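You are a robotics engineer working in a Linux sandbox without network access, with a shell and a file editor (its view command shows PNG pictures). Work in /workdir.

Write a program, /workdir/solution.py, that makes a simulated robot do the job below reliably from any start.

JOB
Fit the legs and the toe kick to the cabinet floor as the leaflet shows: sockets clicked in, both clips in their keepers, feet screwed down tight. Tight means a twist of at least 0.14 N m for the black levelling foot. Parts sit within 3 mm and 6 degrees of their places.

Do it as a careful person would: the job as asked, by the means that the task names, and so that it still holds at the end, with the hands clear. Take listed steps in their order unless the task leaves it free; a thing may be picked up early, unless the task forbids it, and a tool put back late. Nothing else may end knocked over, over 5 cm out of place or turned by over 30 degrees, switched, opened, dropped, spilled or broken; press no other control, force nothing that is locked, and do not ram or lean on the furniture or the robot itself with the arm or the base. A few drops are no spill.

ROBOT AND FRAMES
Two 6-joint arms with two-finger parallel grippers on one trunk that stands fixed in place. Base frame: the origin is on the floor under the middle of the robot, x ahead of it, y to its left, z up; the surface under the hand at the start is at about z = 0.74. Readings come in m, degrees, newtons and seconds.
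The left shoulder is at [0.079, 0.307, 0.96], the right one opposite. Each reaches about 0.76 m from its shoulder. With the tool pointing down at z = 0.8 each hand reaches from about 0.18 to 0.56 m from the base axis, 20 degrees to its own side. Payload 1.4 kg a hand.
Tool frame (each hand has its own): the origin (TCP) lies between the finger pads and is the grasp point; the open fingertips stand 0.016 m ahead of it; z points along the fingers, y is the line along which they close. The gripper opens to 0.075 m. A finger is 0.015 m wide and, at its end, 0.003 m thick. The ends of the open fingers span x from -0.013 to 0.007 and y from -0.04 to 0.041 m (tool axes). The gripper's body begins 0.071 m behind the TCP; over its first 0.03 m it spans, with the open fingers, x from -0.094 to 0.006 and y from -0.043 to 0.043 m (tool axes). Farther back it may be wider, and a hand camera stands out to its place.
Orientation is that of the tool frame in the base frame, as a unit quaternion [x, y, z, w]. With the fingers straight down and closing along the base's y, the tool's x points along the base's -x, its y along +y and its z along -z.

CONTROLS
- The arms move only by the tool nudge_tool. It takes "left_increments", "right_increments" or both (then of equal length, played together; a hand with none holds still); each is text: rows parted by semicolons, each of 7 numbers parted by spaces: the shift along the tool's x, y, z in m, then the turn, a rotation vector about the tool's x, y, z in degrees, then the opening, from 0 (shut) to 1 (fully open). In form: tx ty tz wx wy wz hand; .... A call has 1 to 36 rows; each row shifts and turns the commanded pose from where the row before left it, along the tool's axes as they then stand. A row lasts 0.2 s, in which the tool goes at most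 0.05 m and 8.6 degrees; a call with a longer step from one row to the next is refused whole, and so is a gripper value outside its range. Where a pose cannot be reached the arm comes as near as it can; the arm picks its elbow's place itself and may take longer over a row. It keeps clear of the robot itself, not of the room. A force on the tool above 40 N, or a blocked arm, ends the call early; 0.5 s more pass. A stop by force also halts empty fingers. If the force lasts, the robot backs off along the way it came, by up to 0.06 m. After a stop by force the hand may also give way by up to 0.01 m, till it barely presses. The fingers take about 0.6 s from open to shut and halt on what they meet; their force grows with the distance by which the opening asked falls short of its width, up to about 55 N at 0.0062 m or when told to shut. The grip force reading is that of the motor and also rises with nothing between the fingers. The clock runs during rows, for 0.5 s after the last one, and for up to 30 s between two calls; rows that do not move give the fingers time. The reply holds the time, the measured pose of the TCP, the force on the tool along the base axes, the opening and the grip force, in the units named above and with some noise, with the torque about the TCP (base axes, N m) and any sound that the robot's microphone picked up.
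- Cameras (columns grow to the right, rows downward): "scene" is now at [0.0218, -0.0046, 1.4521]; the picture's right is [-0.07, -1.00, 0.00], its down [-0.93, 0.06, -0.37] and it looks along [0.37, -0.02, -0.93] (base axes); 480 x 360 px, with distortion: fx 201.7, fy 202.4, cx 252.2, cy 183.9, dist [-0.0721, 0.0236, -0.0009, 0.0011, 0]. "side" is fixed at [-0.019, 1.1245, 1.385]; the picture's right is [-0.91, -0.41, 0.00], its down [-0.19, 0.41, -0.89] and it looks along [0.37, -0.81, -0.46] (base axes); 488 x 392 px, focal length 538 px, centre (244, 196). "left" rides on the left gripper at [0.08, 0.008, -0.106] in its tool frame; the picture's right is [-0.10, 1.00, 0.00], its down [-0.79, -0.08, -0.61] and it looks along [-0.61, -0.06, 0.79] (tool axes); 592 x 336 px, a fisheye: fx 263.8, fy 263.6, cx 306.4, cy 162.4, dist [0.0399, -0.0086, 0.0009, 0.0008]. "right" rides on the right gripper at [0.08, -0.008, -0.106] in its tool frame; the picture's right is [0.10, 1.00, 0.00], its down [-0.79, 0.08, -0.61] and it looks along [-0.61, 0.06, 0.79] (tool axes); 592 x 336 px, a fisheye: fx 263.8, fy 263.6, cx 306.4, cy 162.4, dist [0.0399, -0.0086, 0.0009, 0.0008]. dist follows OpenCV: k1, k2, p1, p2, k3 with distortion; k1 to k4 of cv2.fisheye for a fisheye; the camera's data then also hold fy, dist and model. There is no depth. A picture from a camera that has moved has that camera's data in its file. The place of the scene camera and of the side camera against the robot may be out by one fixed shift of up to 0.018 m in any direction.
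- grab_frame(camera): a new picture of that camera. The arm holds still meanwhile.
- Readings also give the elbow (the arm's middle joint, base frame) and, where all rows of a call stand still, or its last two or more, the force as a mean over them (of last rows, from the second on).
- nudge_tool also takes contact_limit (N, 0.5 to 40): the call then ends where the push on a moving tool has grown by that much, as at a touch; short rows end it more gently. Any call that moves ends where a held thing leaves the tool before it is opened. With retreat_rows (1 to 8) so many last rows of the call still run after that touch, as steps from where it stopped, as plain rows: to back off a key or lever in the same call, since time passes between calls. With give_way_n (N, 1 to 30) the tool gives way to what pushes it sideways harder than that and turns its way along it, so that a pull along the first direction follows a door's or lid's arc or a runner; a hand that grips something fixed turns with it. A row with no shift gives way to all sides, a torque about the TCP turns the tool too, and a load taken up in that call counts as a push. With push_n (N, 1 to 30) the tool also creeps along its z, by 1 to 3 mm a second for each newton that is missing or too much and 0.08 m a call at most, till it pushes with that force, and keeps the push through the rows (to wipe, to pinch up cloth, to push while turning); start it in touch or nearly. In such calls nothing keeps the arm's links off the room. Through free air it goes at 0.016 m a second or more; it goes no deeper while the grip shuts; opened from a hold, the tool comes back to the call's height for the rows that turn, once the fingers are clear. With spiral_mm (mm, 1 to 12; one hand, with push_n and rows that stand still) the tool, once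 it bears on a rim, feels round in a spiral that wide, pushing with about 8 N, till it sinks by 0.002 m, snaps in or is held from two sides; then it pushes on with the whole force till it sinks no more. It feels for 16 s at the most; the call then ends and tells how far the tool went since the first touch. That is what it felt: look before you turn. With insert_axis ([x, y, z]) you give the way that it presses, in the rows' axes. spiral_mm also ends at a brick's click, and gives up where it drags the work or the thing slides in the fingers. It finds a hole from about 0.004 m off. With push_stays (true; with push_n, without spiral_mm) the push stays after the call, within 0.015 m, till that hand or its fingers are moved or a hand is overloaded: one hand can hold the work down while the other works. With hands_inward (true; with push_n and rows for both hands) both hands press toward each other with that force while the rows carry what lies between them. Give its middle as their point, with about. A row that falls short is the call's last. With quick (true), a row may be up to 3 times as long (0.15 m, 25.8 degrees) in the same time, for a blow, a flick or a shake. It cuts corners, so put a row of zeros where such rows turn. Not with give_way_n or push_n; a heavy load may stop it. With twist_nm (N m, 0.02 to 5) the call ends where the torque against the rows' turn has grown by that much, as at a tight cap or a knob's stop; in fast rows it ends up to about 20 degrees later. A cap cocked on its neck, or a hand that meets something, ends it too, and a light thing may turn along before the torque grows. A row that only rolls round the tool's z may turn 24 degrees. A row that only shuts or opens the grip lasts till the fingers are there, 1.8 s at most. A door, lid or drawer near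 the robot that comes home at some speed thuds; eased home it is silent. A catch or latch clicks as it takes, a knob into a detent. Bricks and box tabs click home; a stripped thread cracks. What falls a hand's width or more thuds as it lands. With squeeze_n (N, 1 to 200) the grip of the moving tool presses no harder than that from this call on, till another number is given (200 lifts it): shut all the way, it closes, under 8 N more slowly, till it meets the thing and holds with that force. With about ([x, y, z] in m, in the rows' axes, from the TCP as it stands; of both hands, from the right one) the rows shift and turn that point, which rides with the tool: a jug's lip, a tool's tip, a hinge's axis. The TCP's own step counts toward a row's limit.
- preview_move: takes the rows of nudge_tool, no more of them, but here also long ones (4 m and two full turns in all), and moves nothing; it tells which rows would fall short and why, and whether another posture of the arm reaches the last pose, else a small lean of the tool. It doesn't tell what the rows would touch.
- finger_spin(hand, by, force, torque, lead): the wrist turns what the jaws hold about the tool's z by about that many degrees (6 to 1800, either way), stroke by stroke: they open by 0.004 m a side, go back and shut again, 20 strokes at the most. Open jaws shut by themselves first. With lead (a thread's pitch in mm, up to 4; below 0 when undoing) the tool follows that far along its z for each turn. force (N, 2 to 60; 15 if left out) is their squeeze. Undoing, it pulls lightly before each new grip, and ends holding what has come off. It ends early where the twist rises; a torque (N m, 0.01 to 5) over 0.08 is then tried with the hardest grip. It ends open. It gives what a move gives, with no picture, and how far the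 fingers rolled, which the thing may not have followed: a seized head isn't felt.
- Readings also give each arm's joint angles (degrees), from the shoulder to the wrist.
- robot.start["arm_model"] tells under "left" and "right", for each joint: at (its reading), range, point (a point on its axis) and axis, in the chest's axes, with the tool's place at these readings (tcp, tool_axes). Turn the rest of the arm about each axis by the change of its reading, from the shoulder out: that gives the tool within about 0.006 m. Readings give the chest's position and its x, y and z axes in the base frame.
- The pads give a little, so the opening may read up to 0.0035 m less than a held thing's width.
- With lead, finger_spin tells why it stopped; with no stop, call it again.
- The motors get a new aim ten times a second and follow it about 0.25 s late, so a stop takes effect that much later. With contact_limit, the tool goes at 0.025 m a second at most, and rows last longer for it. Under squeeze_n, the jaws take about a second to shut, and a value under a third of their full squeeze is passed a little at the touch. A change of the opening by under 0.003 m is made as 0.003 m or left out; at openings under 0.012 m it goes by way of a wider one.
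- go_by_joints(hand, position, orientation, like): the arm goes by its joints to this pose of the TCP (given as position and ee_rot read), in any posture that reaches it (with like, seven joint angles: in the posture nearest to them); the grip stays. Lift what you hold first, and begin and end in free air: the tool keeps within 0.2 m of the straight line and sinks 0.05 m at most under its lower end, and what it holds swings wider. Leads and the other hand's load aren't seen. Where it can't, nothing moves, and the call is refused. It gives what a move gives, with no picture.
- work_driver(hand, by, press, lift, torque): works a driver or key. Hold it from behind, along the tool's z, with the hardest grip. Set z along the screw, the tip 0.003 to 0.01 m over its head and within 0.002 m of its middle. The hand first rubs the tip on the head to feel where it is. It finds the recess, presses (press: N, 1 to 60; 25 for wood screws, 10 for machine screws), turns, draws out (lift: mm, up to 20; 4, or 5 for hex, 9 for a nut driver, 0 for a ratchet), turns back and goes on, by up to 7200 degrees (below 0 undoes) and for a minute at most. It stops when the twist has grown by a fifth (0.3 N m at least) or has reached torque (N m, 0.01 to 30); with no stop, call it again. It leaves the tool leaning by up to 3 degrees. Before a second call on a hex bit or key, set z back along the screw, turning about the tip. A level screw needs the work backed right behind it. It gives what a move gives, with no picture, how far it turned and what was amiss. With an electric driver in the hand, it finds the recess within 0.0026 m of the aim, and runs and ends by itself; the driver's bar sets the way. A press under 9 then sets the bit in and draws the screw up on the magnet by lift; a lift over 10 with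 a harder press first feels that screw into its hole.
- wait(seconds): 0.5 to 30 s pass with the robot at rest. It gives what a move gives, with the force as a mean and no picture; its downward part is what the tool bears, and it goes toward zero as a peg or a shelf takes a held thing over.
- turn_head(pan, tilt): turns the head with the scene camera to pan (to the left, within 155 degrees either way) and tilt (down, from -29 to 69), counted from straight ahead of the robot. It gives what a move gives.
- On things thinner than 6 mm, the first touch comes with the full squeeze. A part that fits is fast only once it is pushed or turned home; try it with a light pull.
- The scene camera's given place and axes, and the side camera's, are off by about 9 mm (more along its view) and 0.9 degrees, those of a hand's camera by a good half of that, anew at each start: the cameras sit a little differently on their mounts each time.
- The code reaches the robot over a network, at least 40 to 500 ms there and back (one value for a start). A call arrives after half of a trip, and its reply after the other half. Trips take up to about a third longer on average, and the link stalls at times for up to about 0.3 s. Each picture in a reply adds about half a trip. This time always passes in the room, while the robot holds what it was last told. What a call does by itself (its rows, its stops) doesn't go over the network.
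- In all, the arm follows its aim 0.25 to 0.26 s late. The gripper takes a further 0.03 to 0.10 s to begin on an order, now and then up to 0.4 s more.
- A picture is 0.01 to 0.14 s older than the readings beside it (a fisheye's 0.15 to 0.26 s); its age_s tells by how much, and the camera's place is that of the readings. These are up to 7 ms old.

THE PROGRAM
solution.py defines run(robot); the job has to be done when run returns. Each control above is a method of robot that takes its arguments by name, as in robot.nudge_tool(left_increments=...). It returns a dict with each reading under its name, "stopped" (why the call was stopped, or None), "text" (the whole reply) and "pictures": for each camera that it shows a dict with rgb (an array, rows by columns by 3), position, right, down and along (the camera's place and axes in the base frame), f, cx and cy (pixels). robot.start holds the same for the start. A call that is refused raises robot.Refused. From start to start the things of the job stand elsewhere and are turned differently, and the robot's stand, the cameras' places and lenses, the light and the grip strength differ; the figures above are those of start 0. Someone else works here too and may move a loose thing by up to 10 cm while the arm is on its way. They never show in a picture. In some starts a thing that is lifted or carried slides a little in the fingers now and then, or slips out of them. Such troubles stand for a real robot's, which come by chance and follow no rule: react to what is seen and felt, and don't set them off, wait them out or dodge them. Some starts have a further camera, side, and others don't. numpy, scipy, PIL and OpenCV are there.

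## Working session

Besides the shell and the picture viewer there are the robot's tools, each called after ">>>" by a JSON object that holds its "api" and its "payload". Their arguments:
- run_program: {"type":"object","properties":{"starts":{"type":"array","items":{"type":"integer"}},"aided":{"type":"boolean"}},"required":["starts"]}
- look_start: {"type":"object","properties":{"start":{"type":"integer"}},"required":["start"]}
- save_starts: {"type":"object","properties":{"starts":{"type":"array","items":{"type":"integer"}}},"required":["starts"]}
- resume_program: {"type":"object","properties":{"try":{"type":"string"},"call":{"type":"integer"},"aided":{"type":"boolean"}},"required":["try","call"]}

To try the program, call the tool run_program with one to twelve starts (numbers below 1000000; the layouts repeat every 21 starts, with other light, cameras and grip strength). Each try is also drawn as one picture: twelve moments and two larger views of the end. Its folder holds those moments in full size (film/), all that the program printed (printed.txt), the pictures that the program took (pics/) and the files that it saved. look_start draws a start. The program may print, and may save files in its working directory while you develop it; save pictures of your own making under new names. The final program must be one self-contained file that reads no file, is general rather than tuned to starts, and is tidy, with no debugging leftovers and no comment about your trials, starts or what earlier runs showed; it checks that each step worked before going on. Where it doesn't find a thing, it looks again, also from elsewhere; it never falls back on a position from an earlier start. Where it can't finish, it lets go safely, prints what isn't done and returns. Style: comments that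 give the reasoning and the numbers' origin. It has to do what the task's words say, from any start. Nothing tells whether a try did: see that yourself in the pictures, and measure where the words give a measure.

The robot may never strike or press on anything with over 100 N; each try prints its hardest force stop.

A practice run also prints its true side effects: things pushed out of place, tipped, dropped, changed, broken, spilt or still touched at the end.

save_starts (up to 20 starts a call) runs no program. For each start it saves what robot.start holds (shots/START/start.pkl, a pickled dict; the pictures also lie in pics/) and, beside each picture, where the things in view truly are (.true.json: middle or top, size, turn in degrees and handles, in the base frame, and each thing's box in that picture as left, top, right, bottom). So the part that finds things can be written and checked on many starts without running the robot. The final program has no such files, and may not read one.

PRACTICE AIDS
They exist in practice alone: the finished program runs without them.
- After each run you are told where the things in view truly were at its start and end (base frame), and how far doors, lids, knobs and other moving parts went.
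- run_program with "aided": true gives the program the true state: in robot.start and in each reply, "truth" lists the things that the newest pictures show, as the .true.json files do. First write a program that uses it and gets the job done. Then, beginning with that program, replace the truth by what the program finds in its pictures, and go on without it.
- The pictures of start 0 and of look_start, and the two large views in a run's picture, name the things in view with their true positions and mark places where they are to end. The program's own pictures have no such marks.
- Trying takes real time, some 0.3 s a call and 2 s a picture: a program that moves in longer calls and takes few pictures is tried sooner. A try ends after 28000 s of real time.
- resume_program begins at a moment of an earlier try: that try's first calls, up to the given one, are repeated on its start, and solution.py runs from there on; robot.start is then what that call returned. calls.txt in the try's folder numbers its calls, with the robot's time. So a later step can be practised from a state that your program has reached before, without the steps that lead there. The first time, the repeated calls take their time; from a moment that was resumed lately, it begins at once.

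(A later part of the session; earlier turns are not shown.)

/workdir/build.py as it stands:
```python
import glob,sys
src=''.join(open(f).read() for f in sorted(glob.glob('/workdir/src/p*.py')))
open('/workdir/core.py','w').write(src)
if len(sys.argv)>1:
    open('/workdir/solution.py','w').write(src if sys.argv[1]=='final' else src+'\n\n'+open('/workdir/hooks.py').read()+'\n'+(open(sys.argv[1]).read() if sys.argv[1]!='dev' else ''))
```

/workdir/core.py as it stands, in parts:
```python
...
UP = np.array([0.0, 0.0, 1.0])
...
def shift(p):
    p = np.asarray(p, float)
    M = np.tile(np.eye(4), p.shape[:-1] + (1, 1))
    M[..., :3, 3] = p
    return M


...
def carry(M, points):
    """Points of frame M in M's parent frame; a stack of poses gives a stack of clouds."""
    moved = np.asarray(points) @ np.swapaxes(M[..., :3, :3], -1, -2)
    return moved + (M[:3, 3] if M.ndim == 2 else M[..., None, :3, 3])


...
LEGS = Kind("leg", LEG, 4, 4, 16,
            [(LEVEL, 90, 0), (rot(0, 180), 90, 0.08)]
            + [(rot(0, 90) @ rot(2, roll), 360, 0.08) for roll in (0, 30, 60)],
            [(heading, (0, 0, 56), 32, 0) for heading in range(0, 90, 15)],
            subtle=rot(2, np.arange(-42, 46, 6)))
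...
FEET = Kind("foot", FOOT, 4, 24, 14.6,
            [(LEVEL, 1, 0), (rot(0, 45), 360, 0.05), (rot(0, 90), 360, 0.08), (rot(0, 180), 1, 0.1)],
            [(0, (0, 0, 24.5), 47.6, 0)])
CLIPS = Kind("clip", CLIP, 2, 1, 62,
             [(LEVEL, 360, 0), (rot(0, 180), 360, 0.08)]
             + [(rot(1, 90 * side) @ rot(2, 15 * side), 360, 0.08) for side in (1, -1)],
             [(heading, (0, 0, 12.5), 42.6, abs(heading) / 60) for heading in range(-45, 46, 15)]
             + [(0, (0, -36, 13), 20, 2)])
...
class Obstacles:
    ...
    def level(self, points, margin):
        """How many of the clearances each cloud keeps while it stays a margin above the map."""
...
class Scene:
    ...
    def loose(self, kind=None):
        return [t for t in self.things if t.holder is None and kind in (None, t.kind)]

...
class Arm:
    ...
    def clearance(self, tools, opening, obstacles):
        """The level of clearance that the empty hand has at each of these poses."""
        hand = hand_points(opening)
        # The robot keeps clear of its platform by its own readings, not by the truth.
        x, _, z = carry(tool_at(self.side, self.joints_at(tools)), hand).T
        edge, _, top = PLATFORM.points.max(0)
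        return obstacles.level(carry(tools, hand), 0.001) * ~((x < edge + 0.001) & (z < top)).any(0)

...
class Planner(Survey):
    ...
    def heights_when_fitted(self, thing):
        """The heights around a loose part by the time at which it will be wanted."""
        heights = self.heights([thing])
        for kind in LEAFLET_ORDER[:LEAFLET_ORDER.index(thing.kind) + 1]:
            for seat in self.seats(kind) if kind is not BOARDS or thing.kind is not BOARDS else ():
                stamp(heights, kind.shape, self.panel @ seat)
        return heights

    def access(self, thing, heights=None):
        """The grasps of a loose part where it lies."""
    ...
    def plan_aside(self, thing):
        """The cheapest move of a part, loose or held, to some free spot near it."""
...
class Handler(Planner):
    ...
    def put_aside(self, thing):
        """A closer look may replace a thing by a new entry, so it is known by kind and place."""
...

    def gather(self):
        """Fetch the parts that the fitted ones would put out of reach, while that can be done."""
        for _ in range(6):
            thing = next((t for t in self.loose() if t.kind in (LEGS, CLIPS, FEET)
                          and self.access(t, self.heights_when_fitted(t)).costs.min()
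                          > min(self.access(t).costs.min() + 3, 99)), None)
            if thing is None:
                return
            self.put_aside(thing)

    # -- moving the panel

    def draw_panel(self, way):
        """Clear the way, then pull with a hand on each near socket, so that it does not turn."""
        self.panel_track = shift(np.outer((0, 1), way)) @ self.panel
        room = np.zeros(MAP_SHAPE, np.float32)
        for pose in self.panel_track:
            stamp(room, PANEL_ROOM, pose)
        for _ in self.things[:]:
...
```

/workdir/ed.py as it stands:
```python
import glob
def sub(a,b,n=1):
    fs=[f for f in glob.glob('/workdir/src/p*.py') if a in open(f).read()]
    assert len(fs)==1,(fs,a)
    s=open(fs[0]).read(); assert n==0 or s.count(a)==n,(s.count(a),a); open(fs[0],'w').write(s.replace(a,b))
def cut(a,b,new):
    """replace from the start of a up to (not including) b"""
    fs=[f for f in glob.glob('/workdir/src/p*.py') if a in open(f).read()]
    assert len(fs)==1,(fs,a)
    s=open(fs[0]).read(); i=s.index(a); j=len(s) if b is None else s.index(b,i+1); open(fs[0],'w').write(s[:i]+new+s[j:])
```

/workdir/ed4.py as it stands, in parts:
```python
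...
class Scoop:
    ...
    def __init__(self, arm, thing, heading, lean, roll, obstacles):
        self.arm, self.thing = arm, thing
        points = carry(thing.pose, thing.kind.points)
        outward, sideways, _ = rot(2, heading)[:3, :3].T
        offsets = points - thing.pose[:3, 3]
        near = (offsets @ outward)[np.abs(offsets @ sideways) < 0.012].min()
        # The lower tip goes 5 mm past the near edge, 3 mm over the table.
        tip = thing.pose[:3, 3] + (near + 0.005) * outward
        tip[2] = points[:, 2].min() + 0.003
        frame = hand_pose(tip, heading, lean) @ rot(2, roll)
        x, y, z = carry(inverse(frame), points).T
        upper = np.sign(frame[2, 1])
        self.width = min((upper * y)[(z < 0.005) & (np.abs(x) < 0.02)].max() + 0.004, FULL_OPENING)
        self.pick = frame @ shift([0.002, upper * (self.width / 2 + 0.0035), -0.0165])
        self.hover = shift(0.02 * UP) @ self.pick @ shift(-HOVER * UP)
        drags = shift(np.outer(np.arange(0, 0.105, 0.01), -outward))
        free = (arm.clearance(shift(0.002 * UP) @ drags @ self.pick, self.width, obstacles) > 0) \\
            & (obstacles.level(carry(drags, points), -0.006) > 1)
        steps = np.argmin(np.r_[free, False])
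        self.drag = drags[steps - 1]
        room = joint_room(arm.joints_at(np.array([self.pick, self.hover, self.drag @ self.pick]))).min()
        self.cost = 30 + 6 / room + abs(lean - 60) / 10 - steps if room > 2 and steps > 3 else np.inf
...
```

View /workdir/tmp/a.png

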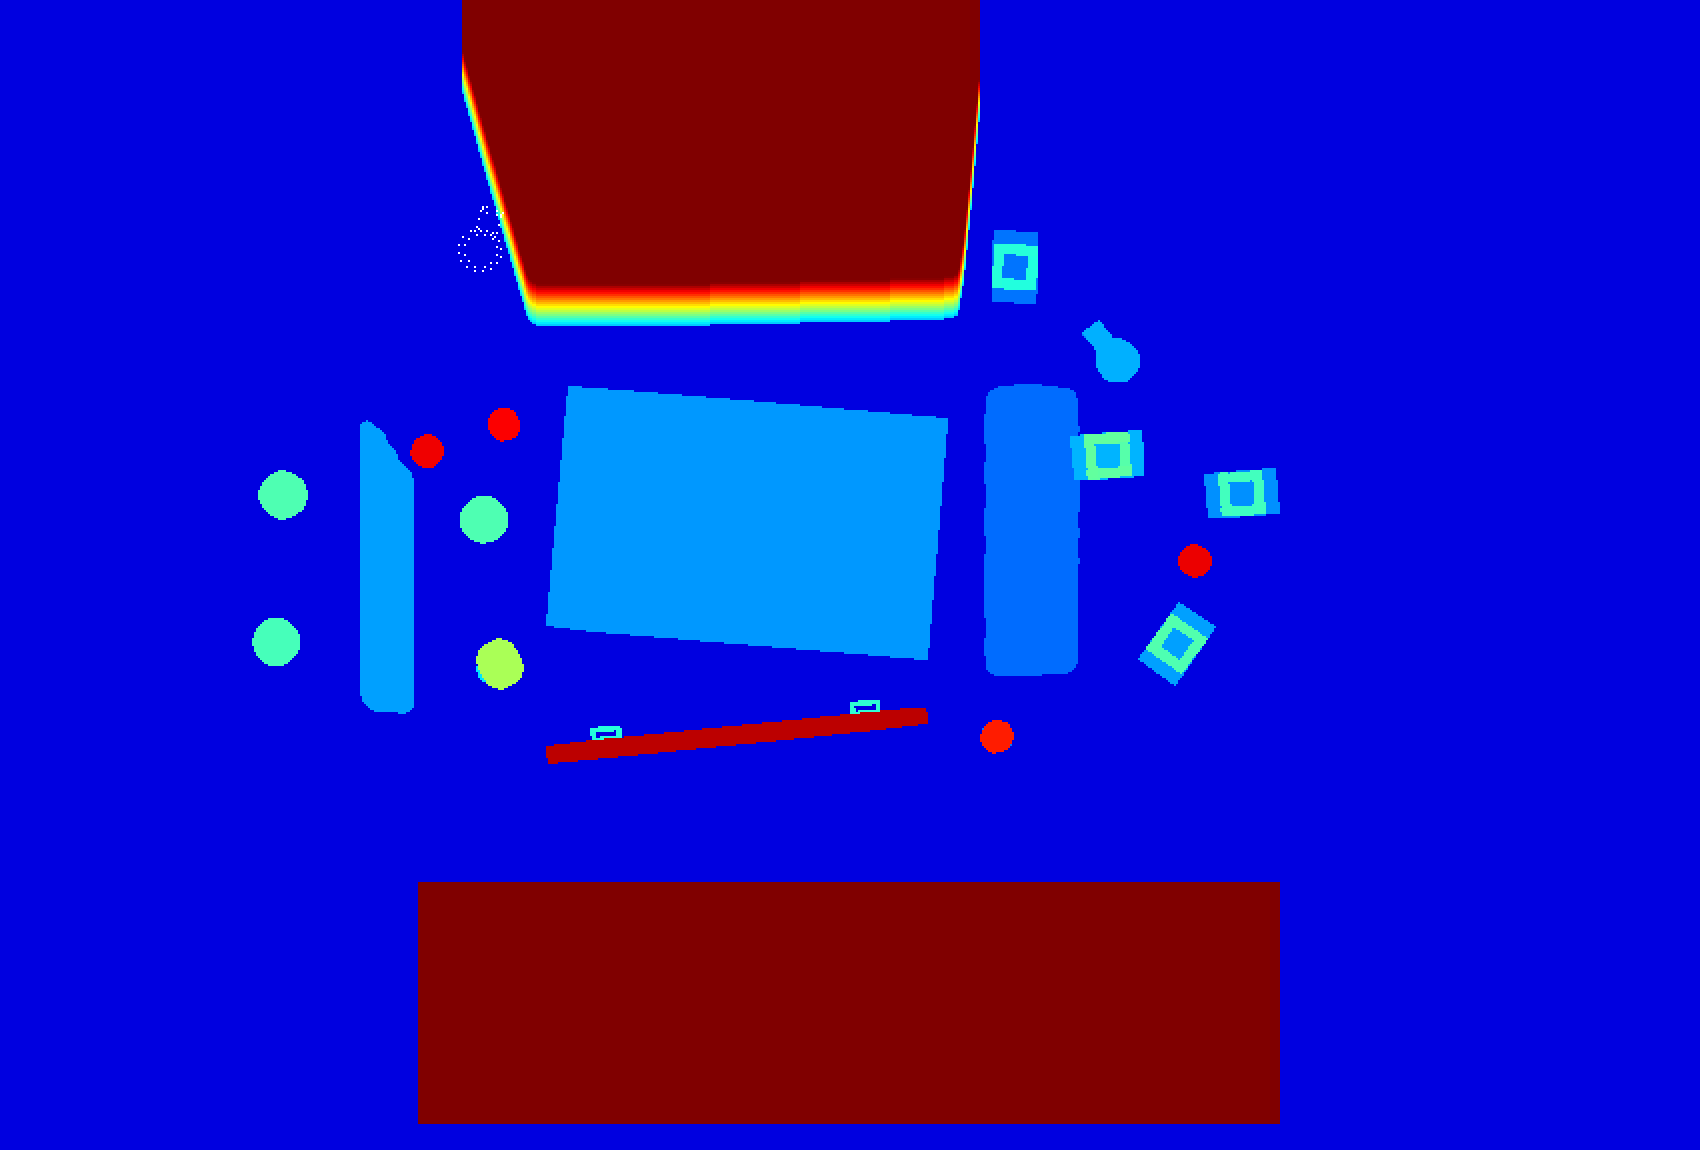

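View /workdir/shots/14/pics/000_scene.png

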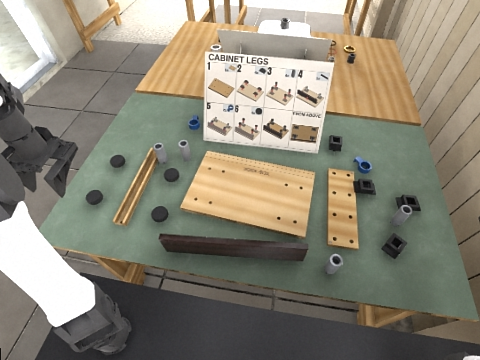

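```bash
cd /workdir && cat > ed6.py <<'E'
from ed import *
sub("""        free = (arm.clearance(shift(0.002 * UP) @ drags @ self.pick, self.width, obstacles) > 0) \\
            & (obstacles.level(carry(drags, points), -0.006) > 1)
""","""        beside = obstacles.level(carry(drags, points), -0.006)
        free = (arm.clearance(shift(0.002 * UP) @ drags @ self.pick, self.width, obstacles) > 0) \\
            & (beside >= np.minimum(np.maximum.accumulate(beside), 2))
""")
cut("    def gather(self):","    # -- moving the panel",'''    def endangered(self, thing):
        """Whether a part is out of reach, or will be once others are fitted, and can be fetched now."""
        if thing.kind not in (LEGS, CLIPS, FEET) or self.access(thing, self.heights_when_fitted(thing)).costs.min() \\
                < min(self.access(thing).costs.min() + 3, 99):
            return False
        try:
            return bool(self.plan_aside(thing))
        except Trouble:
            return False

    def gather(self):
        for _ in range(6):
            thing = next(filter(self.endangered, self.loose()), None)
            if thing is None:
                return
            self.put_aside(thing)

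''')
E
python3 ed6.py && python3 build.py dev && python3 lint.py; python3 tp.py 038_start14 2>&1 | tail -20
```

```text
unbound []
unused []
no such attr []
long [] lines 2564
===== 038_start14 [526.2 101.5] 85.05192608657318
socket [58 23] r c10.2 w0 lean23 room22 roll10 -> lean22 room9 roll-4 at [46 10] | l c3.4 w0 lean15 room24 roll72 -> lean15 room11 roll3 0.4s
socket [46 24] r c8.7 w0 lean23 room22 roll57 -> lean22 room9 roll-4 at [46 10] | l c2.0 w0 lean0 room20 roll67 -> lean0 room23 roll4 0.4s
socket [44 -2] SCOOP [ 782. -166.  755.] c22.0 w38 lean55 room12 roll99 [-68.9 -40.6  -0. ] | r c16.4 w3 lean45 room12 roll-13 -> lean45 room26 roll-54 at [ 52 -28] | r c2.4 w0 lean8 room18 roll37 -> lean8 room17 roll-44 0.4s
aside: WAY [-70.   0.   0.]
aside toe kick [320. 112. 783.] left c2.4 w0 lean0 room25 roll-42 -> lean0 room15 roll-61 [280. 220.] y-90 1.4s
clip [51 23] r c12.5 w0 lean38 room9 roll0 -> lean38 room29 roll-38 at [38  8] | l c3.6 w0 lean8 room30 roll77 -> lean8 room19 roll4 0.6s
clip [49 -3] SCOOP [809. 366. 748.] c19.6 w26 lean60 room10 roll95 [-96.6 -25.9  -0. ] | l c15.1 w0 lean38 room5 roll-5 -> lean38 room21 roll53 at [38  8] | r c5.1 w0 lean15 room17 roll-38 -> lean15 room15 roll-25 0.7s
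foot [37 -2] l c9.4 w0 lean12 room26 roll92 -> lean37 room30 roll55 at [38 34] | l c2.7 w0 lean0 room24 roll62 -> lean0 room19 roll-73 0.2s
```

>>> {"api": "run_program", "payload": {"starts": [21,26,35,36,37,39,40,41], "aided": true}}

```text
start 21: the program ran to its end; ended at 746 s after 330 calls; force stops 4, the hardest at 47 N; side effects: none; picture: runs/039_start21/film.png
truly, at the start (base frame, m): cabinet floor panel middle [0.513, -0.071, 0.749], turned -95.0 degrees; grey cabinet leg middle [0.465, 0.269, 0.779], turned -39.0 degrees; grey cabinet leg middle [0.299, 0.234, 0.779], turned -51.0 degrees; grey cabinet leg middle [0.421, -0.478, 0.779], turned -125.0 degrees; grey cabinet leg middle [0.5, -0.436, 0.779], turned -87.0 degrees; blue toe kick clip middle [0.622, 0.221, 0.75], turned 58.0 degrees; blue toe kick clip middle [0.68, -0.411, 0.75], turned 116.0 degrees; brown toe kick board middle [0.307, -0.008, 0.782], turned -93.0 degrees; black leg socket middle [0.352, -0.387, 0.756], turned -14.0 degrees; black levelling foot middle [0.396, 0.426, 0.755], turned -164.0 degrees; black leg socket middle [0.48, -0.335, 0.759], turned -90.0 degrees; black levelling foot middle [0.53, 0.19, 0.755], turned 26.0 degrees; black leg socket middle [0.52, -0.519, 0.756], turned -37.0 degrees; black levelling foot middle [0.507, 0.416, 0.755], turned 15.0 degrees; black leg socket middle [0.785, -0.345, 0.756], turned 161.0 degrees; black levelling foot middle [0.698, 0.061, 0.755], turned 177.0 degrees
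truly, at the end (base frame, m): cabinet floor panel middle [0.512, -0.071, 0.749], turned -94.0 degrees; grey cabinet leg middle [0.465, 0.269, 0.779], turned -39.0 degrees; grey cabinet leg middle [0.299, 0.234, 0.779], turned -51.0 degrees; grey cabinet leg middle [0.421, -0.478, 0.779], turned -125.0 degrees; grey cabinet leg middle [0.5, -0.436, 0.779], turned -87.0 degrees; blue toe kick clip middle [0.622, 0.221, 0.75], turned 58.0 degrees; blue toe kick clip middle [0.68, -0.411, 0.75], turned 116.0 degrees; brown toe kick board middle [0.307, -0.008, 0.782], turned -93.0 degrees; black leg socket middle [0.602, 0.052, 0.764], turned 85.0 degrees; black levelling foot middle [0.396, 0.426, 0.755], turned -164.0 degrees; black leg socket middle [0.582, -0.207, 0.764], turned -94.0 degrees; black levelling foot middle [0.53, 0.19, 0.755], turned 26.0 degrees; black leg socket middle [0.477, 0.062, 0.764], turned 85.0 degrees; black levelling foot middle [0.507, 0.416, 0.755], turned 15.0 degrees; black leg socket middle [0.774, -0.364, 0.756], turned 136.0 degrees; black levelling foot middle [0.698, 0.061, 0.755], turned 177.0 degrees
Setback: there is no way to put the foot aside.
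Setback: the fingers closed to 0.000 m on the socket.
Setback: the right arm was stopped on its way: stopped in row 13 (right hand): the force on the tool passed its limit at 40 N (the readings are from after the stop); the commanded pose is now the measured one.
Setback: the right arm was stopped on its way: stopped in row 7 (right hand): the force on the tool passed its limit at 40 N (the readings are from after the stop); the commanded pose is now the measured one.
Setback: the right arm was stopped on its way: out of reach.
Setback: the right arm was stopped on its way: stopped in row 7 (right hand): the force on the tool passed its limit at 40 N (the readings are from after the stop); the commanded pose is now the measured one.
Setback: the right arm was stopped on its way: stopped in row 8 (right hand): the force on the tool passed its limit at 47 N (the readings are from after the stop); the commanded pose is now the measured one.
Setback: no good view of a socket.
Setback: no good view of a socket.
ld,*a,**k))
                                                          ~^^^^^^^^^^^^
  File "solution.py", line 2704, in _
    if Dev.troubles>=MAX_TROUBLES: raise TooMany('too many troubles')
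                                   ^^^^^^^^^^^^^^^^^^^^^^^^^^^^^^^^^^
<run_path>.TooMany: too many troubles

start 26: the program ran to its end; ended at 2198 s after 1024 calls; force stops 0; side effects: none; picture: runs/039_start26/film.png
truly, at the start (base frame, m): cabinet floor panel middle [0.514, 0.037, 0.749], turned -91.0 degrees; grey cabinet leg middle [0.317, 0.207, 0.779], turned 151.0 degrees; grey cabinet leg middle [0.517, 0.341, 0.779], turned -138.0 degrees; grey cabinet leg middle [0.666, -0.434, 0.779], turned -156.0 degrees; grey cabinet leg middle [0.348, -0.379, 0.779], turned -131.0 degrees; blue toe kick clip middle [0.628, 0.34, 0.75], turned 174.0 degrees; blue toe kick clip middle [0.439, -0.329, 0.75], turned -101.0 degrees; brown toe kick board middle [0.308, -0.136, 0.782], turned 96.0 degrees; black leg socket middle [0.689, -0.145, 0.756], turned 125.0 degrees; black levelling foot middle [0.338, 0.321, 0.755], turned 39.0 degrees; black leg socket middle [0.712, -0.312, 0.756], turned -3.0 degrees; black levelling foot middle [0.619, 0.535, 0.755], turned 108.0 degrees; black leg socket middle [0.56, -0.235, 0.759], turned -90.0 degrees; black levelling foot middle [0.565, 0.462, 0.757], turned -22.0 degrees; black leg socket middle [0.793, -0.238, 0.756], turned 17.0 degrees; black levelling foot middle [0.42, 0.323, 0.755], turned -64.0 degrees
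truly, at the end (base frame, m): cabinet floor panel middle [0.514, 0.037, 0.749], turned -91.0 degrees; grey cabinet leg middle [0.317, 0.207, 0.779], turned 151.0 degrees; grey cabinet leg middle [0.517, 0.341, 0.779], turned -138.0 degrees; grey cabinet leg middle [0.666, -0.434, 0.779], turned -156.0 degrees; grey cabinet leg middle [0.348, -0.379, 0.779], turned -131.0 degrees; blue toe kick clip middle [0.628, 0.34, 0.75], turned 174.0 degrees; blue toe kick clip middle [0.439, -0.329, 0.75], turned -101.0 degrees; brown toe kick board middle [0.308, -0.136, 0.782], turned 96.0 degrees; black leg socket middle [0.593, -0.094, 0.764], turned 90.0 degrees; black levelling foot middle [0.338, 0.321, 0.755], turned 39.0 degrees; black leg socket middle [0.47, 0.167, 0.764], turned 89.0 degrees; black levelling foot middle [0.619, 0.535, 0.755], turned 108.0 degrees; black leg socket middle [0.595, 0.166, 0.764], turned 89.0 degrees; black levelling foot middle [0.565, 0.462, 0.757], turned -22.0 degrees; black leg socket middle [0.791, -0.198, 0.757], turned 79.0 degrees; black levelling foot middle [0.42, 0.323, 0.755], turned -64.0 degrees
Setback: no good view of a socket.
Setback: the socket cannot be brought to its seat.
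Setback: the socket cannot be brought to its seat.
Setback: the socket cannot be brought to its seat.
Setback: the socket cannot be brought to its seat.
Setback: the socket cannot be brought to its seat.
Setback: the socket cannot be brought to its seat.
Setback: the socket cannot be brought to its seat.
Setback: a socket is no longer where it was.
ld,*a,**k))
                                                          ~^^^^^^^^^^^^
  File "solution.py", line 2704, in _
    if Dev.troubles>=MAX_TROUBLES: raise TooMany('too many troubles')
                                   ^^^^^^^^^^^^^^^^^^^^^^^^^^^^^^^^^^
<run_path>.TooMany: too many troubles

start 35: the program ran to its end; ended at 801 s after 357 calls; force stops 0; side effects: none; picture: runs/039_start35/film.png
truly, at the start (base frame, m): cabinet floor panel middle [0.525, 0.102, 0.749], turned 85.0 degrees; grey cabinet leg middle [0.599, 0.424, 0.779], turned -3.0 degrees; grey cabinet leg middle [0.626, 0.346, 0.779], turned -67.0 degrees; grey cabinet leg middle [0.312, -0.148, 0.779], turned 110.0 degrees; grey cabinet leg middle [0.49, -0.349, 0.779], turned 51.0 degrees; blue toe kick clip middle [0.804, 0.373, 0.75], turned 98.0 degrees; blue toe kick clip middle [0.697, -0.261, 0.75], turned 129.0 degrees; brown toe kick board middle [0.319, 0.113, 0.782], turned -84.0 degrees; black leg socket middle [0.406, -0.33, 0.756], turned -36.0 degrees; black levelling foot middle [0.387, 0.352, 0.755], turned 163.0 degrees; black leg socket middle [0.781, -0.167, 0.756], turned -1.0 degrees; black levelling foot middle [0.557, 0.572, 0.755], turned 68.0 degrees; black leg socket middle [0.556, -0.393, 0.756], turned 94.0 degrees; black levelling foot middle [0.532, 0.367, 0.755], turned -141.0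 degrees; black leg socket middle [0.595, -0.258, 0.758], turned 94.0 degrees; black levelling foot middle [0.406, 0.578, 0.755], turned 65.0 degrees
truly, at the end (base frame, m): cabinet floor panel middle [0.525, 0.102, 0.749], turned 85.0 degrees; grey cabinet leg middle [0.599, 0.424, 0.779], turned -3.0 degrees; grey cabinet leg middle [0.626, 0.346, 0.779], turned -67.0 degrees; grey cabinet leg middle [0.312, -0.148, 0.779], turned 110.0 degrees; grey cabinet leg middle [0.49, -0.349, 0.779], turned 51.0 degrees; blue toe kick clip middle [0.804, 0.373, 0.75], turned 98.0 degrees; blue toe kick clip middle [0.697, -0.261, 0.75], turned 129.0 degrees; brown toe kick board middle [0.319, 0.113, 0.782], turned -84.0 degrees; black leg socket middle [0.457, 0.238, 0.764], turned -95.0 degrees; black levelling foot middle [0.387, 0.352, 0.755], turned 163.0 degrees; black leg socket middle [0.826, -0.155, 0.756], turned -6.0 degrees; black levelling foot middle [0.557, 0.572, 0.755], turned 68.0 degrees; black leg socket middle [0.581, 0.228, 0.764], turned 85.0 degrees; black levelling foot middle [0.532, 0.367, 0.755], turned -141.0 degrees; black leg socket middle [0.559, -0.031, 0.764], turned 85.0 degrees; black levelling foot middle [0.406, 0.578, 0.755], turned 65.0 degrees
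Setback: the socket cannot be brought to its seat.
Setback: no socket can be taken.
Setback: no socket can be taken.
Setback: no socket can be taken.
Setback: no socket can be taken.
Setback: no socket can be taken.
Setback: no socket can be taken.
Setback: no socket can be taken.
Setback: no socket can be taken.
ld,*a,**k))
                                                          ~^^^^^^^^^^^^
  File "solution.py", line 2704, in _
    if Dev.troubles>=MAX_TROUBLES: raise TooMany('too many troubles')
                                   ^^^^^^^^^^^^^^^^^^^^^^^^^^^^^^^^^^
<run_path>.TooMany: too many troubles

start 36: the program ran to its end; ended at 1319 s after 710 calls; force stops 0; side effects: none; picture: runs/039_start36/film.png
truly, at the start (base frame, m): cabinet floor panel middle [0.458, 0.022, 0.749], turned -94.0 degrees; grey cabinet leg middle [0.528, 0.326, 0.779], turned -11.0 degrees; grey cabinet leg middle [0.258, 0.303, 0.779], turned 81.0 degrees; grey cabinet leg middle [0.63, -0.233, 0.779], turned 66.0 degrees; grey cabinet leg middle [0.262, -0.215, 0.779], turned 78.0 degrees; blue toe kick clip middle [0.449, 0.527, 0.75], turned -50.0 degrees; blue toe kick clip middle [0.569, -0.35, 0.75], turned 166.0 degrees; brown toe kick board middle [0.269, 0.045, 0.782], turned -98.0 degrees; black leg socket middle [0.437, -0.349, 0.756], turned 36.0 degrees; black levelling foot middle [0.344, 0.514, 0.755], turned -122.0 degrees; black leg socket middle [0.276, -0.345, 0.756], turned -84.0 degrees; black levelling foot middle [0.419, 0.295, 0.755], turned 76.0 degrees; black leg socket middle [0.641, -0.024, 0.756], turned 77.0 degrees; black levelling foot middle [0.678, 0.304, 0.755], turned 118.0 degrees; black leg socket middle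 [0.658, -0.354, 0.756], turned -126.0 degrees; black levelling foot middle [0.642, 0.204, 0.755], turned 100.0 degrees
truly, at the end (base frame, m): cabinet floor panel middle [0.458, 0.022, 0.749], turned -94.0 degrees; grey cabinet leg middle [0.547, 0.146, 0.803], turned -4.0 degrees; grey cabinet leg middle [0.423, 0.155, 0.803], turned 86.0 degrees; grey cabinet leg middle [0.405, -0.105, 0.803], turned -4.0 degrees; grey cabinet leg middle [0.529, -0.113, 0.803], turned 86.0 degrees; blue toe kick clip middle [0.356, 0.252, 0.75], turned -174.0 degrees; blue toe kick clip middle [0.569, -0.35, 0.75], turned 166.0 degrees; brown toe kick board middle [0.367, 0.03, 0.8], turned -93.0 degrees; black leg socket middle [0.529, -0.113, 0.764], turned 86.0 degrees; black levelling foot middle [0.344, 0.514, 0.755], turned -122.0 degrees; black leg socket middle [0.547, 0.146, 0.764], turned 86.0 degrees; black levelling foot middle [0.421, 0.305, 0.755], turned 64.0 degrees; black leg socket middle [0.404, -0.104, 0.764], turned -94.0 degrees; black levelling foot middle [0.678, 0.304, 0.755], turned 118.0 degrees; black leg socket middle [0.423, 0.155, 0.764], turned 86.0 degrees; black levelling foot middle [0.642, 0.204, 0.755], turned 100.0 degrees
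Setback: the leg is not in its place.
Setback: the toe kick does not come to stand in its place.
Setback: there is no way to put the clip aside.
Setback: there is no way to put the clip aside.
Setback: there is no way to put the clip aside.
Setback: there is no way to put the clip aside.
Setback: there is no way to put the clip aside.
Setback: there is no way to put the clip aside.
Setback: there is no way to put the clip aside.
ld,*a,**k))
                                                          ~^^^^^^^^^^^^
  File "solution.py", line 2704, in _
    if Dev.troubles>=MAX_TROUBLES: raise TooMany('too many troubles')
                                   ^^^^^^^^^^^^^^^^^^^^^^^^^^^^^^^^^^
<run_path>.TooMany: too many troubles

start 37: the program ran to its end; ended at 3049 s after 1430 calls; force stops 0; side effects: none; picture: runs/039_start37/film.png
truly, at the start (base frame, m): cabinet floor panel middle [0.462, -0.073, 0.749], turned -85.0 degrees; grey cabinet leg middle [0.366, 0.399, 0.779], turned 158.0 degrees; grey cabinet leg middle [0.306, 0.393, 0.779], turned -170.0 degrees; grey cabinet leg middle [0.265, -0.397, 0.779], turned -120.0 degrees; grey cabinet leg middle [0.341, -0.466, 0.779], turned -137.0 degrees; blue toe kick clip middle [0.651, 0.279, 0.75], turned -124.0 degrees; blue toe kick clip middle [0.442, -0.477, 0.75], turned -47.0 degrees; brown toe kick board middle [0.275, 0.079, 0.782], turned -84.0 degrees; black leg socket middle [0.342, -0.395, 0.756], turned -178.0 degrees; black levelling foot middle [0.454, 0.456, 0.755], turned -144.0 degrees; black leg socket middle [0.263, -0.242, 0.756], turned -74.0 degrees; black levelling foot middle [0.357, 0.256, 0.755], turned 10.0 degrees; black leg socket middle [0.559,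 -0.526, 0.756], turned 69.0 degrees; black levelling foot middle [0.564, 0.228, 0.755], turned 79.0 degrees; black leg socket middle [0.739, -0.431, 0.756], turned 51.0 degrees; black levelling foot middle [0.655, 0.373, 0.755], turned -60.0 degrees
truly, at the end (base frame, m): cabinet floor panel middle [0.462, -0.073, 0.749], turned -85.0 degrees; grey cabinet leg middle [0.407, 0.053, 0.803], turned 94.0 degrees; grey cabinet leg middle [0.532, 0.063, 0.803], turned -176.0 degrees; grey cabinet leg middle [0.427, -0.206, 0.803], turned -86.0 degrees; grey cabinet leg middle [0.552, -0.196, 0.803], turned -85.0 degrees; blue toe kick clip middle [0.396, 0.052, 0.79], turned -88.0 degrees; blue toe kick clip middle [0.416, -0.207, 0.79], turned -87.0 degrees; brown toe kick board middle [0.369, -0.08, 0.8], turned -86.0 degrees; black leg socket middle [0.552, -0.196, 0.764], turned -86.0 degrees; black levelling foot middle [0.532, 0.063, 0.843], turned 161.0 degrees; black leg socket middle [0.532, 0.063, 0.764], turned -86.0 degrees; black levelling foot middle [0.357, 0.256, 0.755], turned 10.0 degrees; black leg socket middle [0.428, -0.206, 0.764], turned -86.0 degrees; black levelling foot middle [0.22, -0.144, 0.755], turned -11.0 degrees; black leg socket middle [0.407, 0.053, 0.764], turned -86.0 degrees; black levelling foot middle [0.552, -0.196, 0.843], turned 127.0 degrees
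Setback: the socket slipped out of the fingers.
Setback: no good view of a socket.
Setback: no good view of a socket.
Setback: the leg is not in its place.
Setback: the leg is not in its place.
Setback: the leg is not in its place.
Setback: the toe kick does not come to stand in its place.
Setback: no good view of a foot.
Setback: no good view of a foot.
ld,*a,**k))
                                                          ~^^^^^^^^^^^^
  File "solution.py", line 2704, in _
    if Dev.troubles>=MAX_TROUBLES: raise TooMany('too many troubles')
                                   ^^^^^^^^^^^^^^^^^^^^^^^^^^^^^^^^^^
<run_path>.TooMany: too many troubles

start 39: the program ran to its end; ended at 1708 s after 872 calls; force stops 0; side effects: none; picture: runs/039_start39/film.png
truly, at the start (base frame, m): cabinet floor panel middle [0.41, 0.04, 0.749], turned -90.0 degrees; grey cabinet leg middle [0.196, 0.421, 0.779], turned -167.0 degrees; grey cabinet leg middle [0.674, 0.411, 0.779], turned -47.0 degrees; grey cabinet leg middle [0.365, -0.298, 0.779], turned 169.0 degrees; grey cabinet leg middle [0.24, -0.173, 0.779], turned -56.0 degrees; blue toe kick clip middle [0.456, 0.356, 0.75], turned 139.0 degrees; blue toe kick clip middle [0.709, -0.275, 0.75], turned -18.0 degrees; brown toe kick board middle [0.188, 0.118, 0.782], turned -88.0 degrees; black leg socket middle [0.211, -0.245, 0.756], turned -21.0 degrees; black levelling foot middle [0.562, 0.518, 0.755], turned -169.0 degrees; black leg socket middle [0.592, -0.073, 0.756], turned -82.0 degrees; black levelling foot middle [0.269, 0.299, 0.755], turned -104.0 degrees; black leg socket middle [0.259, -0.419, 0.756], turned -39.0 degrees; black levelling foot middle [0.225, 0.505, 0.755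], turned 146.0 degrees; black leg socket middle [0.534, -0.448, 0.756], turned -52.0 degrees; black levelling foot middle [0.629, 0.288, 0.755], turned -67.0 degrees
truly, at the end (base frame, m): cabinet floor panel middle [0.41, 0.04, 0.749], turned -90.0 degrees; grey cabinet leg middle [0.365, 0.17, 0.803], turned 179.0 degrees; grey cabinet leg middle [0.365, -0.09, 0.803], turned -90.0 degrees; grey cabinet leg middle [0.49, -0.09, 0.803], turned -180.0 degrees; grey cabinet leg middle [0.49, 0.17, 0.803], turned -2.0 degrees; blue toe kick clip middle [0.353, 0.17, 0.79], turned -91.0 degrees; blue toe kick clip middle [0.353, -0.091, 0.79], turned -90.0 degrees; brown toe kick board middle [0.315, 0.04, 0.8], turned -90.0 degrees; black leg socket middle [0.49, 0.17, 0.764], turned 90.0 degrees; black levelling foot middle [0.49, -0.09, 0.853], turned 129.0 degrees; black leg socket middle [0.365, -0.09, 0.764], turned -90.0 degrees; black levelling foot middle [0.269, 0.299, 0.755], turned -104.0 degrees; black leg socket middle [0.365, 0.17, 0.764], turned 89.0 degrees; black levelling foot middle [0.49, 0.17, 0.843], turned 54.0 degrees; black leg socket middle [0.49, -0.09, 0.764], turned -90.0 degrees; black levelling foot middle [0.629, 0.288, 0.755], turned -67.0 degrees
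Setback: the leg is not in its place.
Setback: the leg is not in its place.
Setback: the leg is not in its place.
Setback: the leg is not in its place.
Setback: no good view of a leg.
Setback: no good view of a leg.
Setback: no good view of a leg.
Setback: the leg is not in its place.
Setback: the left arm was stopped on its way: out of reach.
ld,*a,**k))
                                                          ~^^^^^^^^^^^^
  File "solution.py", line 2704, in _
    if Dev.troubles>=MAX_TROUBLES: raise TooMany('too many troubles')
                                   ^^^^^^^^^^^^^^^^^^^^^^^^^^^^^^^^^^
<run_path>.TooMany: too many troubles

start 40: the program ran to its end; ended at 1069 s after 498 calls; force stops 2, the hardest at 47 N; side effects: none; picture: runs/039_start40/film.png
truly, at the start (base frame, m): cabinet floor panel middle [0.414, -0.046, 0.749], turned -90.0 degrees; grey cabinet leg middle [0.442, 0.24, 0.779], turned -31.0 degrees; grey cabinet leg middle [0.655, 0.257, 0.779], turned 145.0 degrees; grey cabinet leg middle [0.408, -0.43, 0.779], turned -70.0 degrees; grey cabinet leg middle [0.3, -0.491, 0.779], turned -155.0 degrees; blue toe kick clip middle [0.578, 0.042, 0.75], turned -10.0 degrees; blue toe kick clip middle [0.518, -0.528, 0.75], turned 68.0 degrees; brown toe kick board middle [0.23, 0.058, 0.782], turned -91.0 degrees; black leg socket middle [0.253, -0.406, 0.756], turned 101.0 degrees; black levelling foot middle [0.193, 0.315, 0.755], turned 105.0 degrees; black leg socket middle [0.209, -0.204, 0.756], turned -45.0 degrees; black levelling foot middle [0.516, 0.222, 0.755], turned -78.0 degrees; black leg socket middle [0.624, -0.374, 0.756], turned 52.0 degrees; black levelling foot middle [0.606, 0.389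, 0.755], turned -119.0 degrees; black leg socket middle [0.497, -0.411, 0.756], turned 141.0 degrees; black levelling foot middle [0.386, 0.41, 0.755], turned -64.0 degrees
truly, at the end (base frame, m): cabinet floor panel middle [0.414, -0.046, 0.749], turned -90.0 degrees; grey cabinet leg middle [0.493, 0.084, 0.803], turned -89.0 degrees; grey cabinet leg middle [0.368, 0.083, 0.803], turned 90.0 degrees; grey cabinet leg middle [0.494, -0.176, 0.803], turned 0.0 degrees; grey cabinet leg middle [0.369, -0.177, 0.803], turned -90.0 degrees; blue toe kick clip middle [0.578, 0.042, 0.75], turned -10.0 degrees; blue toe kick clip middle [0.518, -0.528, 0.75], turned 68.0 degrees; brown toe kick board middle [0.199, 0.06, 0.754], turned -90.0 degrees; black leg socket middle [0.494, -0.176, 0.764], turned 90.0 degrees; black levelling foot middle [0.193, 0.315, 0.755], turned 105.0 degrees; black leg socket middle [0.368, 0.083, 0.764], turned 90.0 degrees; black levelling foot middle [0.516, 0.222, 0.755], turned -78.0 degrees; black leg socket middle [0.493, 0.084, 0.764], turned 90.0 degrees; black levelling foot middle [0.606, 0.389, 0.755], turned -119.0 degrees; black leg socket middle [0.369, -0.177, 0.764], turned -90.0 degrees; black levelling foot middle [0.386, 0.41, 0.755], turned -64.0 degrees
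Setback: the fingers closed to 0.000 m on the socket.
Setback: the fingers closed to 0.000 m on the socket.
Setback: no good view of a toe kick.
Setback: no good view of a toe kick.
Setback: no good view of a toe kick.
Setback: no good view of a toe kick.
Setback: no good view of a toe kick.
Setback: no good view of a toe kick.
Setback: no good view of a toe kick.
ld,*a,**k))
                                                          ~^^^^^^^^^^^^
  File "solution.py", line 2704, in _
    if Dev.troubles>=MAX_TROUBLES: raise TooMany('too many troubles')
                                   ^^^^^^^^^^^^^^^^^^^^^^^^^^^^^^^^^^
<run_path>.TooMany: too many troubles

start 41: the program ran to its end; ended at 1146 s after 557 calls; force stops 0; side effects: plinth kick is still touched; picture: runs/039_start41/film.png
truly, at the start (base frame, m): cabinet floor panel middle [0.541, -0.022, 0.749], turned 92.0 degrees; grey cabinet leg middle [0.608, 0.3, 0.779], turned 86.0 degrees; grey cabinet leg middle [0.38, 0.072, 0.779], turned 17.0 degrees; grey cabinet leg middle [0.283, -0.195, 0.779], turned -81.0 degrees; grey cabinet leg middle [0.464, -0.384, 0.779], turned -31.0 degrees; blue toe kick clip middle [0.437, 0.237, 0.75], turned 117.0 degrees; blue toe kick clip middle [0.278, -0.354, 0.75], turned -67.0 degrees; brown toe kick board middle [0.302, 0.067, 0.782], turned -88.0 degrees; black leg socket middle [0.254, -0.442, 0.756], turned -70.0 degrees; black levelling foot middle [0.475, 0.441, 0.755], turned -5.0 degrees; black leg socket middle [0.594, -0.373, 0.756], turned -48.0 degrees; black levelling foot middle [0.348, 0.443, 0.755], turned 112.0 degrees; black leg socket middle [0.374, -0.209, 0.758], turned 96.0 degrees; black levelling foot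 middle [0.271, 0.308, 0.755], turned 103.0 degrees; black leg socket middle [0.521, -0.475, 0.756], turned 30.0 degrees; black levelling foot middle [0.615, 0.441, 0.755], turned 114.0 degrees
truly, at the end (base frame, m): cabinet floor panel middle [0.472, -0.023, 0.749], turned 92.0 degrees; grey cabinet leg middle [0.389, 0.105, 0.803], turned 90.0 degrees; grey cabinet leg middle [0.514, 0.108, 0.803], turned 1.0 degrees; grey cabinet leg middle [0.396, -0.155, 0.803], turned 1.0 degrees; grey cabinet leg middle [0.521, -0.152, 0.803], turned 0.0 degrees; blue toe kick clip middle [0.437, 0.237, 0.75], turned 117.0 degrees; blue toe kick clip middle [0.278, -0.354, 0.75], turned -67.0 degrees; brown toe kick board middle [0.275, -0.129, 0.818], turned -104.0 degrees; black leg socket middle [0.389, 0.105, 0.764], turned -89.0 degrees; black levelling foot middle [0.475, 0.441, 0.755], turned -5.0 degrees; black leg socket middle [0.514, 0.108, 0.764], turned -88.0 degrees; black levelling foot middle [0.348, 0.443, 0.755], turned 112.0 degrees; black leg socket middle [0.396, -0.155, 0.764], turned 91.0 degrees; black levelling foot middle [0.271, 0.308, 0.755], turned 103.0 degrees; black leg socket middle [0.521, -0.152, 0.764], turned 92.0 degrees; black levelling foot middle [0.615, 0.441, 0.755], turned 114.0 degrees
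Setback: the leg is not in its place.
Setback: the leg is not in its place.
Setback: the leg is not in its place.
Setback: no free way for the right hand.
Setback: no free way for the right hand.
Setback: no free way for the right hand.
Setback: no free way for the right hand.
Setback: no free way for the right hand.
Setback: no free way for the right hand.
ld,*a,**k))
                                                          ~^^^^^^^^^^^^
  File "solution.py", line 2704, in _
    if Dev.troubles>=MAX_TROUBLES: raise TooMany('too many troubles')
                                   ^^^^^^^^^^^^^^^^^^^^^^^^^^^^^^^^^^
<run_path>.TooMany: too many troubles
```

```bash
cd /workdir; for s in 36 37 39 41; do grep -B14 "TROUBLE the leg is not" runs/039_start$s/log.txt | grep -E ">> measure|TROUBLE" | sed 's/  */ /g' | cut -c1-170; echo; done
```

```text
 506 >> measure 54 True q0.86 [-0.2 -0.4 1.9] [ -0.1 -0. -36.1] TRUE [-0.3 0.5 0. ] y0 t0
 510 >> measure 55 True q0.81 [1.7 0.5 2.3] [ -0.1 0.1 -36.1] TRUE [-0.3 0.5 0. ] y0 t0
 513 >> measure 56 True q0.78 [ 1.6 -0.6 1.6] [ -0. 0.3 -35.9] TRUE [-0.3 0.6 0. ] y0 t0
 513 !! TROUBLE the leg is not in its place call 325 pic 56 attempt step check

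 525 >> measure 67 True q0.73 [-1. -1.7 1.2] [ 0.2 -0. -18.3] TRUE [-0.1 -0.2 0. ] y-1 t0
 528 >> measure 68 True q0.69 [-0.9 -0.1 1.6] [ -0.7 0.2 -18.3] TRUE [-0.1 -0.2 0. ] y-1 t0
 532 >> measure 69 True q0.76 [ 0.2 -0.7 1. ] [ 0.1 0.7 -18.3] TRUE [-0.1 -0.3 0. ] y-1 t0
 532 !! TROUBLE the leg is not in its place call 365 pic 69 attempt step check
 647 >> measure 83 True q0.82 [-0.5 -1.1 2.3] [ -0.2 -0.3 -17.9] TRUE [-0.2 -0.4 0. ] y-1 t0
 650 >> measure 84 True q0.76 [-1.2 -0.6 3.4] [ -0.5 -0.4 -17.9] TRUE [-0.2 -0.3 0. ] y-0 t0
 654 >> measure 85 True q0.81 [1.1 0.3 3.3] [ -0.4 0.4 -17.9] TRUE [-0.2 -0.4 0. ] y-1 t0
 654 !! TROUBLE the leg is not in its place call 461 pic 85 attempt step check
 695 >> measure 91 True q0.84 [-0.8 -0.6 2. ] [ -0.2 -0.1 -29.9] TRUE [-0.1 0.6 0. ] y-1 t0
 699 >> measure 92 True q0.82 [ 0.1 -1.1 1.8] [ -0.2 0.1 -29.6] TRUE [-0.1 0.6 0. ] y-1 t0
 702 >> measure 93 True q0.80 [0.3 0.1 2.9] [ -0.3 -0.4 -29.6] TRUE [-0.1 0.5 0. ] y-1 t0
 702 !! TROUBLE the leg is not in its place call 498 pic 93 attempt step check

 337 >> measure 40 True q0.75 [-0.3 -1.4 1.7] [-0. 0.2 5.9] TRUE [-0.2 -0.3 0. ] y0 t0
 340 >> measure 41 True q0.83 [-1.6 -0.3 2.6] [ 0.1 -0.1 5.8] TRUE [-0.2 -0.3 0. ] y0 t0
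 345 >> measure 42 True q0.76 [-0.2 -0.2 1.1] [-0.1 0.4 5.8] TRUE [-0.2 -0.3 0. ] y0 t0
 345 !! TROUBLE the leg is not in its place call 224 pic 42 attempt step check
 413 >> measure 52 True q0.81 [ 1.7 -0.3 1.9] [ -0.6 0.1 -42.2] TRUE [-0. 0. 0.] y0 t0
 417 >> measure 53 True q0.77 [-0. -1.1 2. ] [ -0.4 -0.7 -42.2] TRUE [-0. 0. 0.] y0 t0
 420 >> measure 54 True q0.74 [ 0.9 -1.9 1.9] [ 0. 0.1 -42.1] TRUE [ 0. -0. 0.] y-0 t0
 420 !! TROUBLE the leg is not in its place call 284 pic 54 attempt step check
 462 >> measure 60 True q0.75 [ 0.6 -1.6 1.5] [-0. 0.3 29.8] TRUE [ 0. -0. 0.] y-0 t0
 465 >> measure 61 True q0.75 [-0.3 -1.2 2.3] [-0.7 -0.2 29.8] TRUE [-0. 0. 0.] y0 t0
 468 >> measure 62 True q0.84 [ 1.2 -0.4 2.4] [-0.3 0.5 29.7] TRUE [ 0. -0. 0.] y-0 t0
 468 !! TROUBLE the leg is not in its place call 322 pic 62 attempt step check
 507 >> measure 68 True q0.83 [ 1.5 -0.2 1.8] [ -0.4 -0.2 -30.3] TRUE [-0.1 0.1 0. ] y1 t0
 510 >> measure 69 True q0.75 [ 1.3 -1.8 1.6] [ -0. 0. -30.3] TRUE [-0.1 0.2 0. ] y1 t0
 513 >> measure 70 True q0.77 [-0.4 -1.2 1.2] [ -0.5 -0.6 -30.3] TRUE [-0.1 0.2 0. ] y1 t0
 513 !! TROUBLE the leg is not in its place call 362 pic 70 attempt step check
 667 >> measure 107 True q0.84 [-0.1 -0.4 2.4] [ 0.1 -0.1 -42.8] TRUE [ 0.1 -0.2 0. ] y2 t0
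 670 >> measure 108 True q0.82 [-1.4 -0.1 2.6] [ -0.1 -0.2 -42.8] TRUE [ 0.1 -0.2 0. ] y2 t0
 674 >> measure 109 True q0.84 [0.7 0. 2.4] [ -0.5 0.3 -42.6] TRUE [ 0.1 -0.2 0. ] y2 t0
 674 !! TROUBLE the leg is not in its place call 501 pic 109 attempt step check

 536 >> measure 48 True q0.79 [0.3 0.7 1.2] [ 0.1 -0.1 11.8] TRUE [-0.3 -0.4 0. ] y-1 t0
 540 >> measure 49 True q0.81 [-1.7 -0.3 2. ] [ 0.6 -0.2 -30.3] TRUE [-0.3 -0.4 0. ] y-1 t0
 545 >> measure 50 True q0.80 [0.8 0.5 1.4] [ 0.2 0.4 -30.3] TRUE [-0.3 -0.4 0. ] y-1 t0
 545 !! TROUBLE the leg is not in its place call 345 pic 50 attempt step check
 619 >> measure 60 True q0.78 [0.6 0.9 2.1] [ -0.5 -0. -36.1] TRUE [-0.1 -0.4 0. ] y-0 t0
 622 >> measure 61 True q0.77 [-0.6 1.3 2.6] [ -0.4 -0.4 -36.2] TRUE [-0.1 -0.4 0. ] y-0 t0
 625 >> measure 62 True q0.77 [-0.7 0.4 3.3] [ 0.3 -0. -36.1] TRUE [-0.1 -0.4 0. ] y-0 t0
 625 !! TROUBLE the leg is not in its place call 413 pic 62 attempt step check
 743 >> measure 76 True q0.62 [ 0.6 -0.4 2.5] [ -0.2 0.4 -12.4] TRUE [ 0.1 -0.4 0. ] y-0 t0
 747 >> measure 77 True q0.81 [0.2 1.1 2.5] [-0.2 0.2 41.5] TRUE [ 0.2 -0.4 0. ] y-1 t0
 750 >> measure 78 True q0.77 [1.4 1. 2.3] [-0.4 0.9 41.3] TRUE [ 0.2 -0.4 0. ] y-1 t0
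 750 !! TROUBLE the leg is not in its place call 501 pic 78 attempt step check
```

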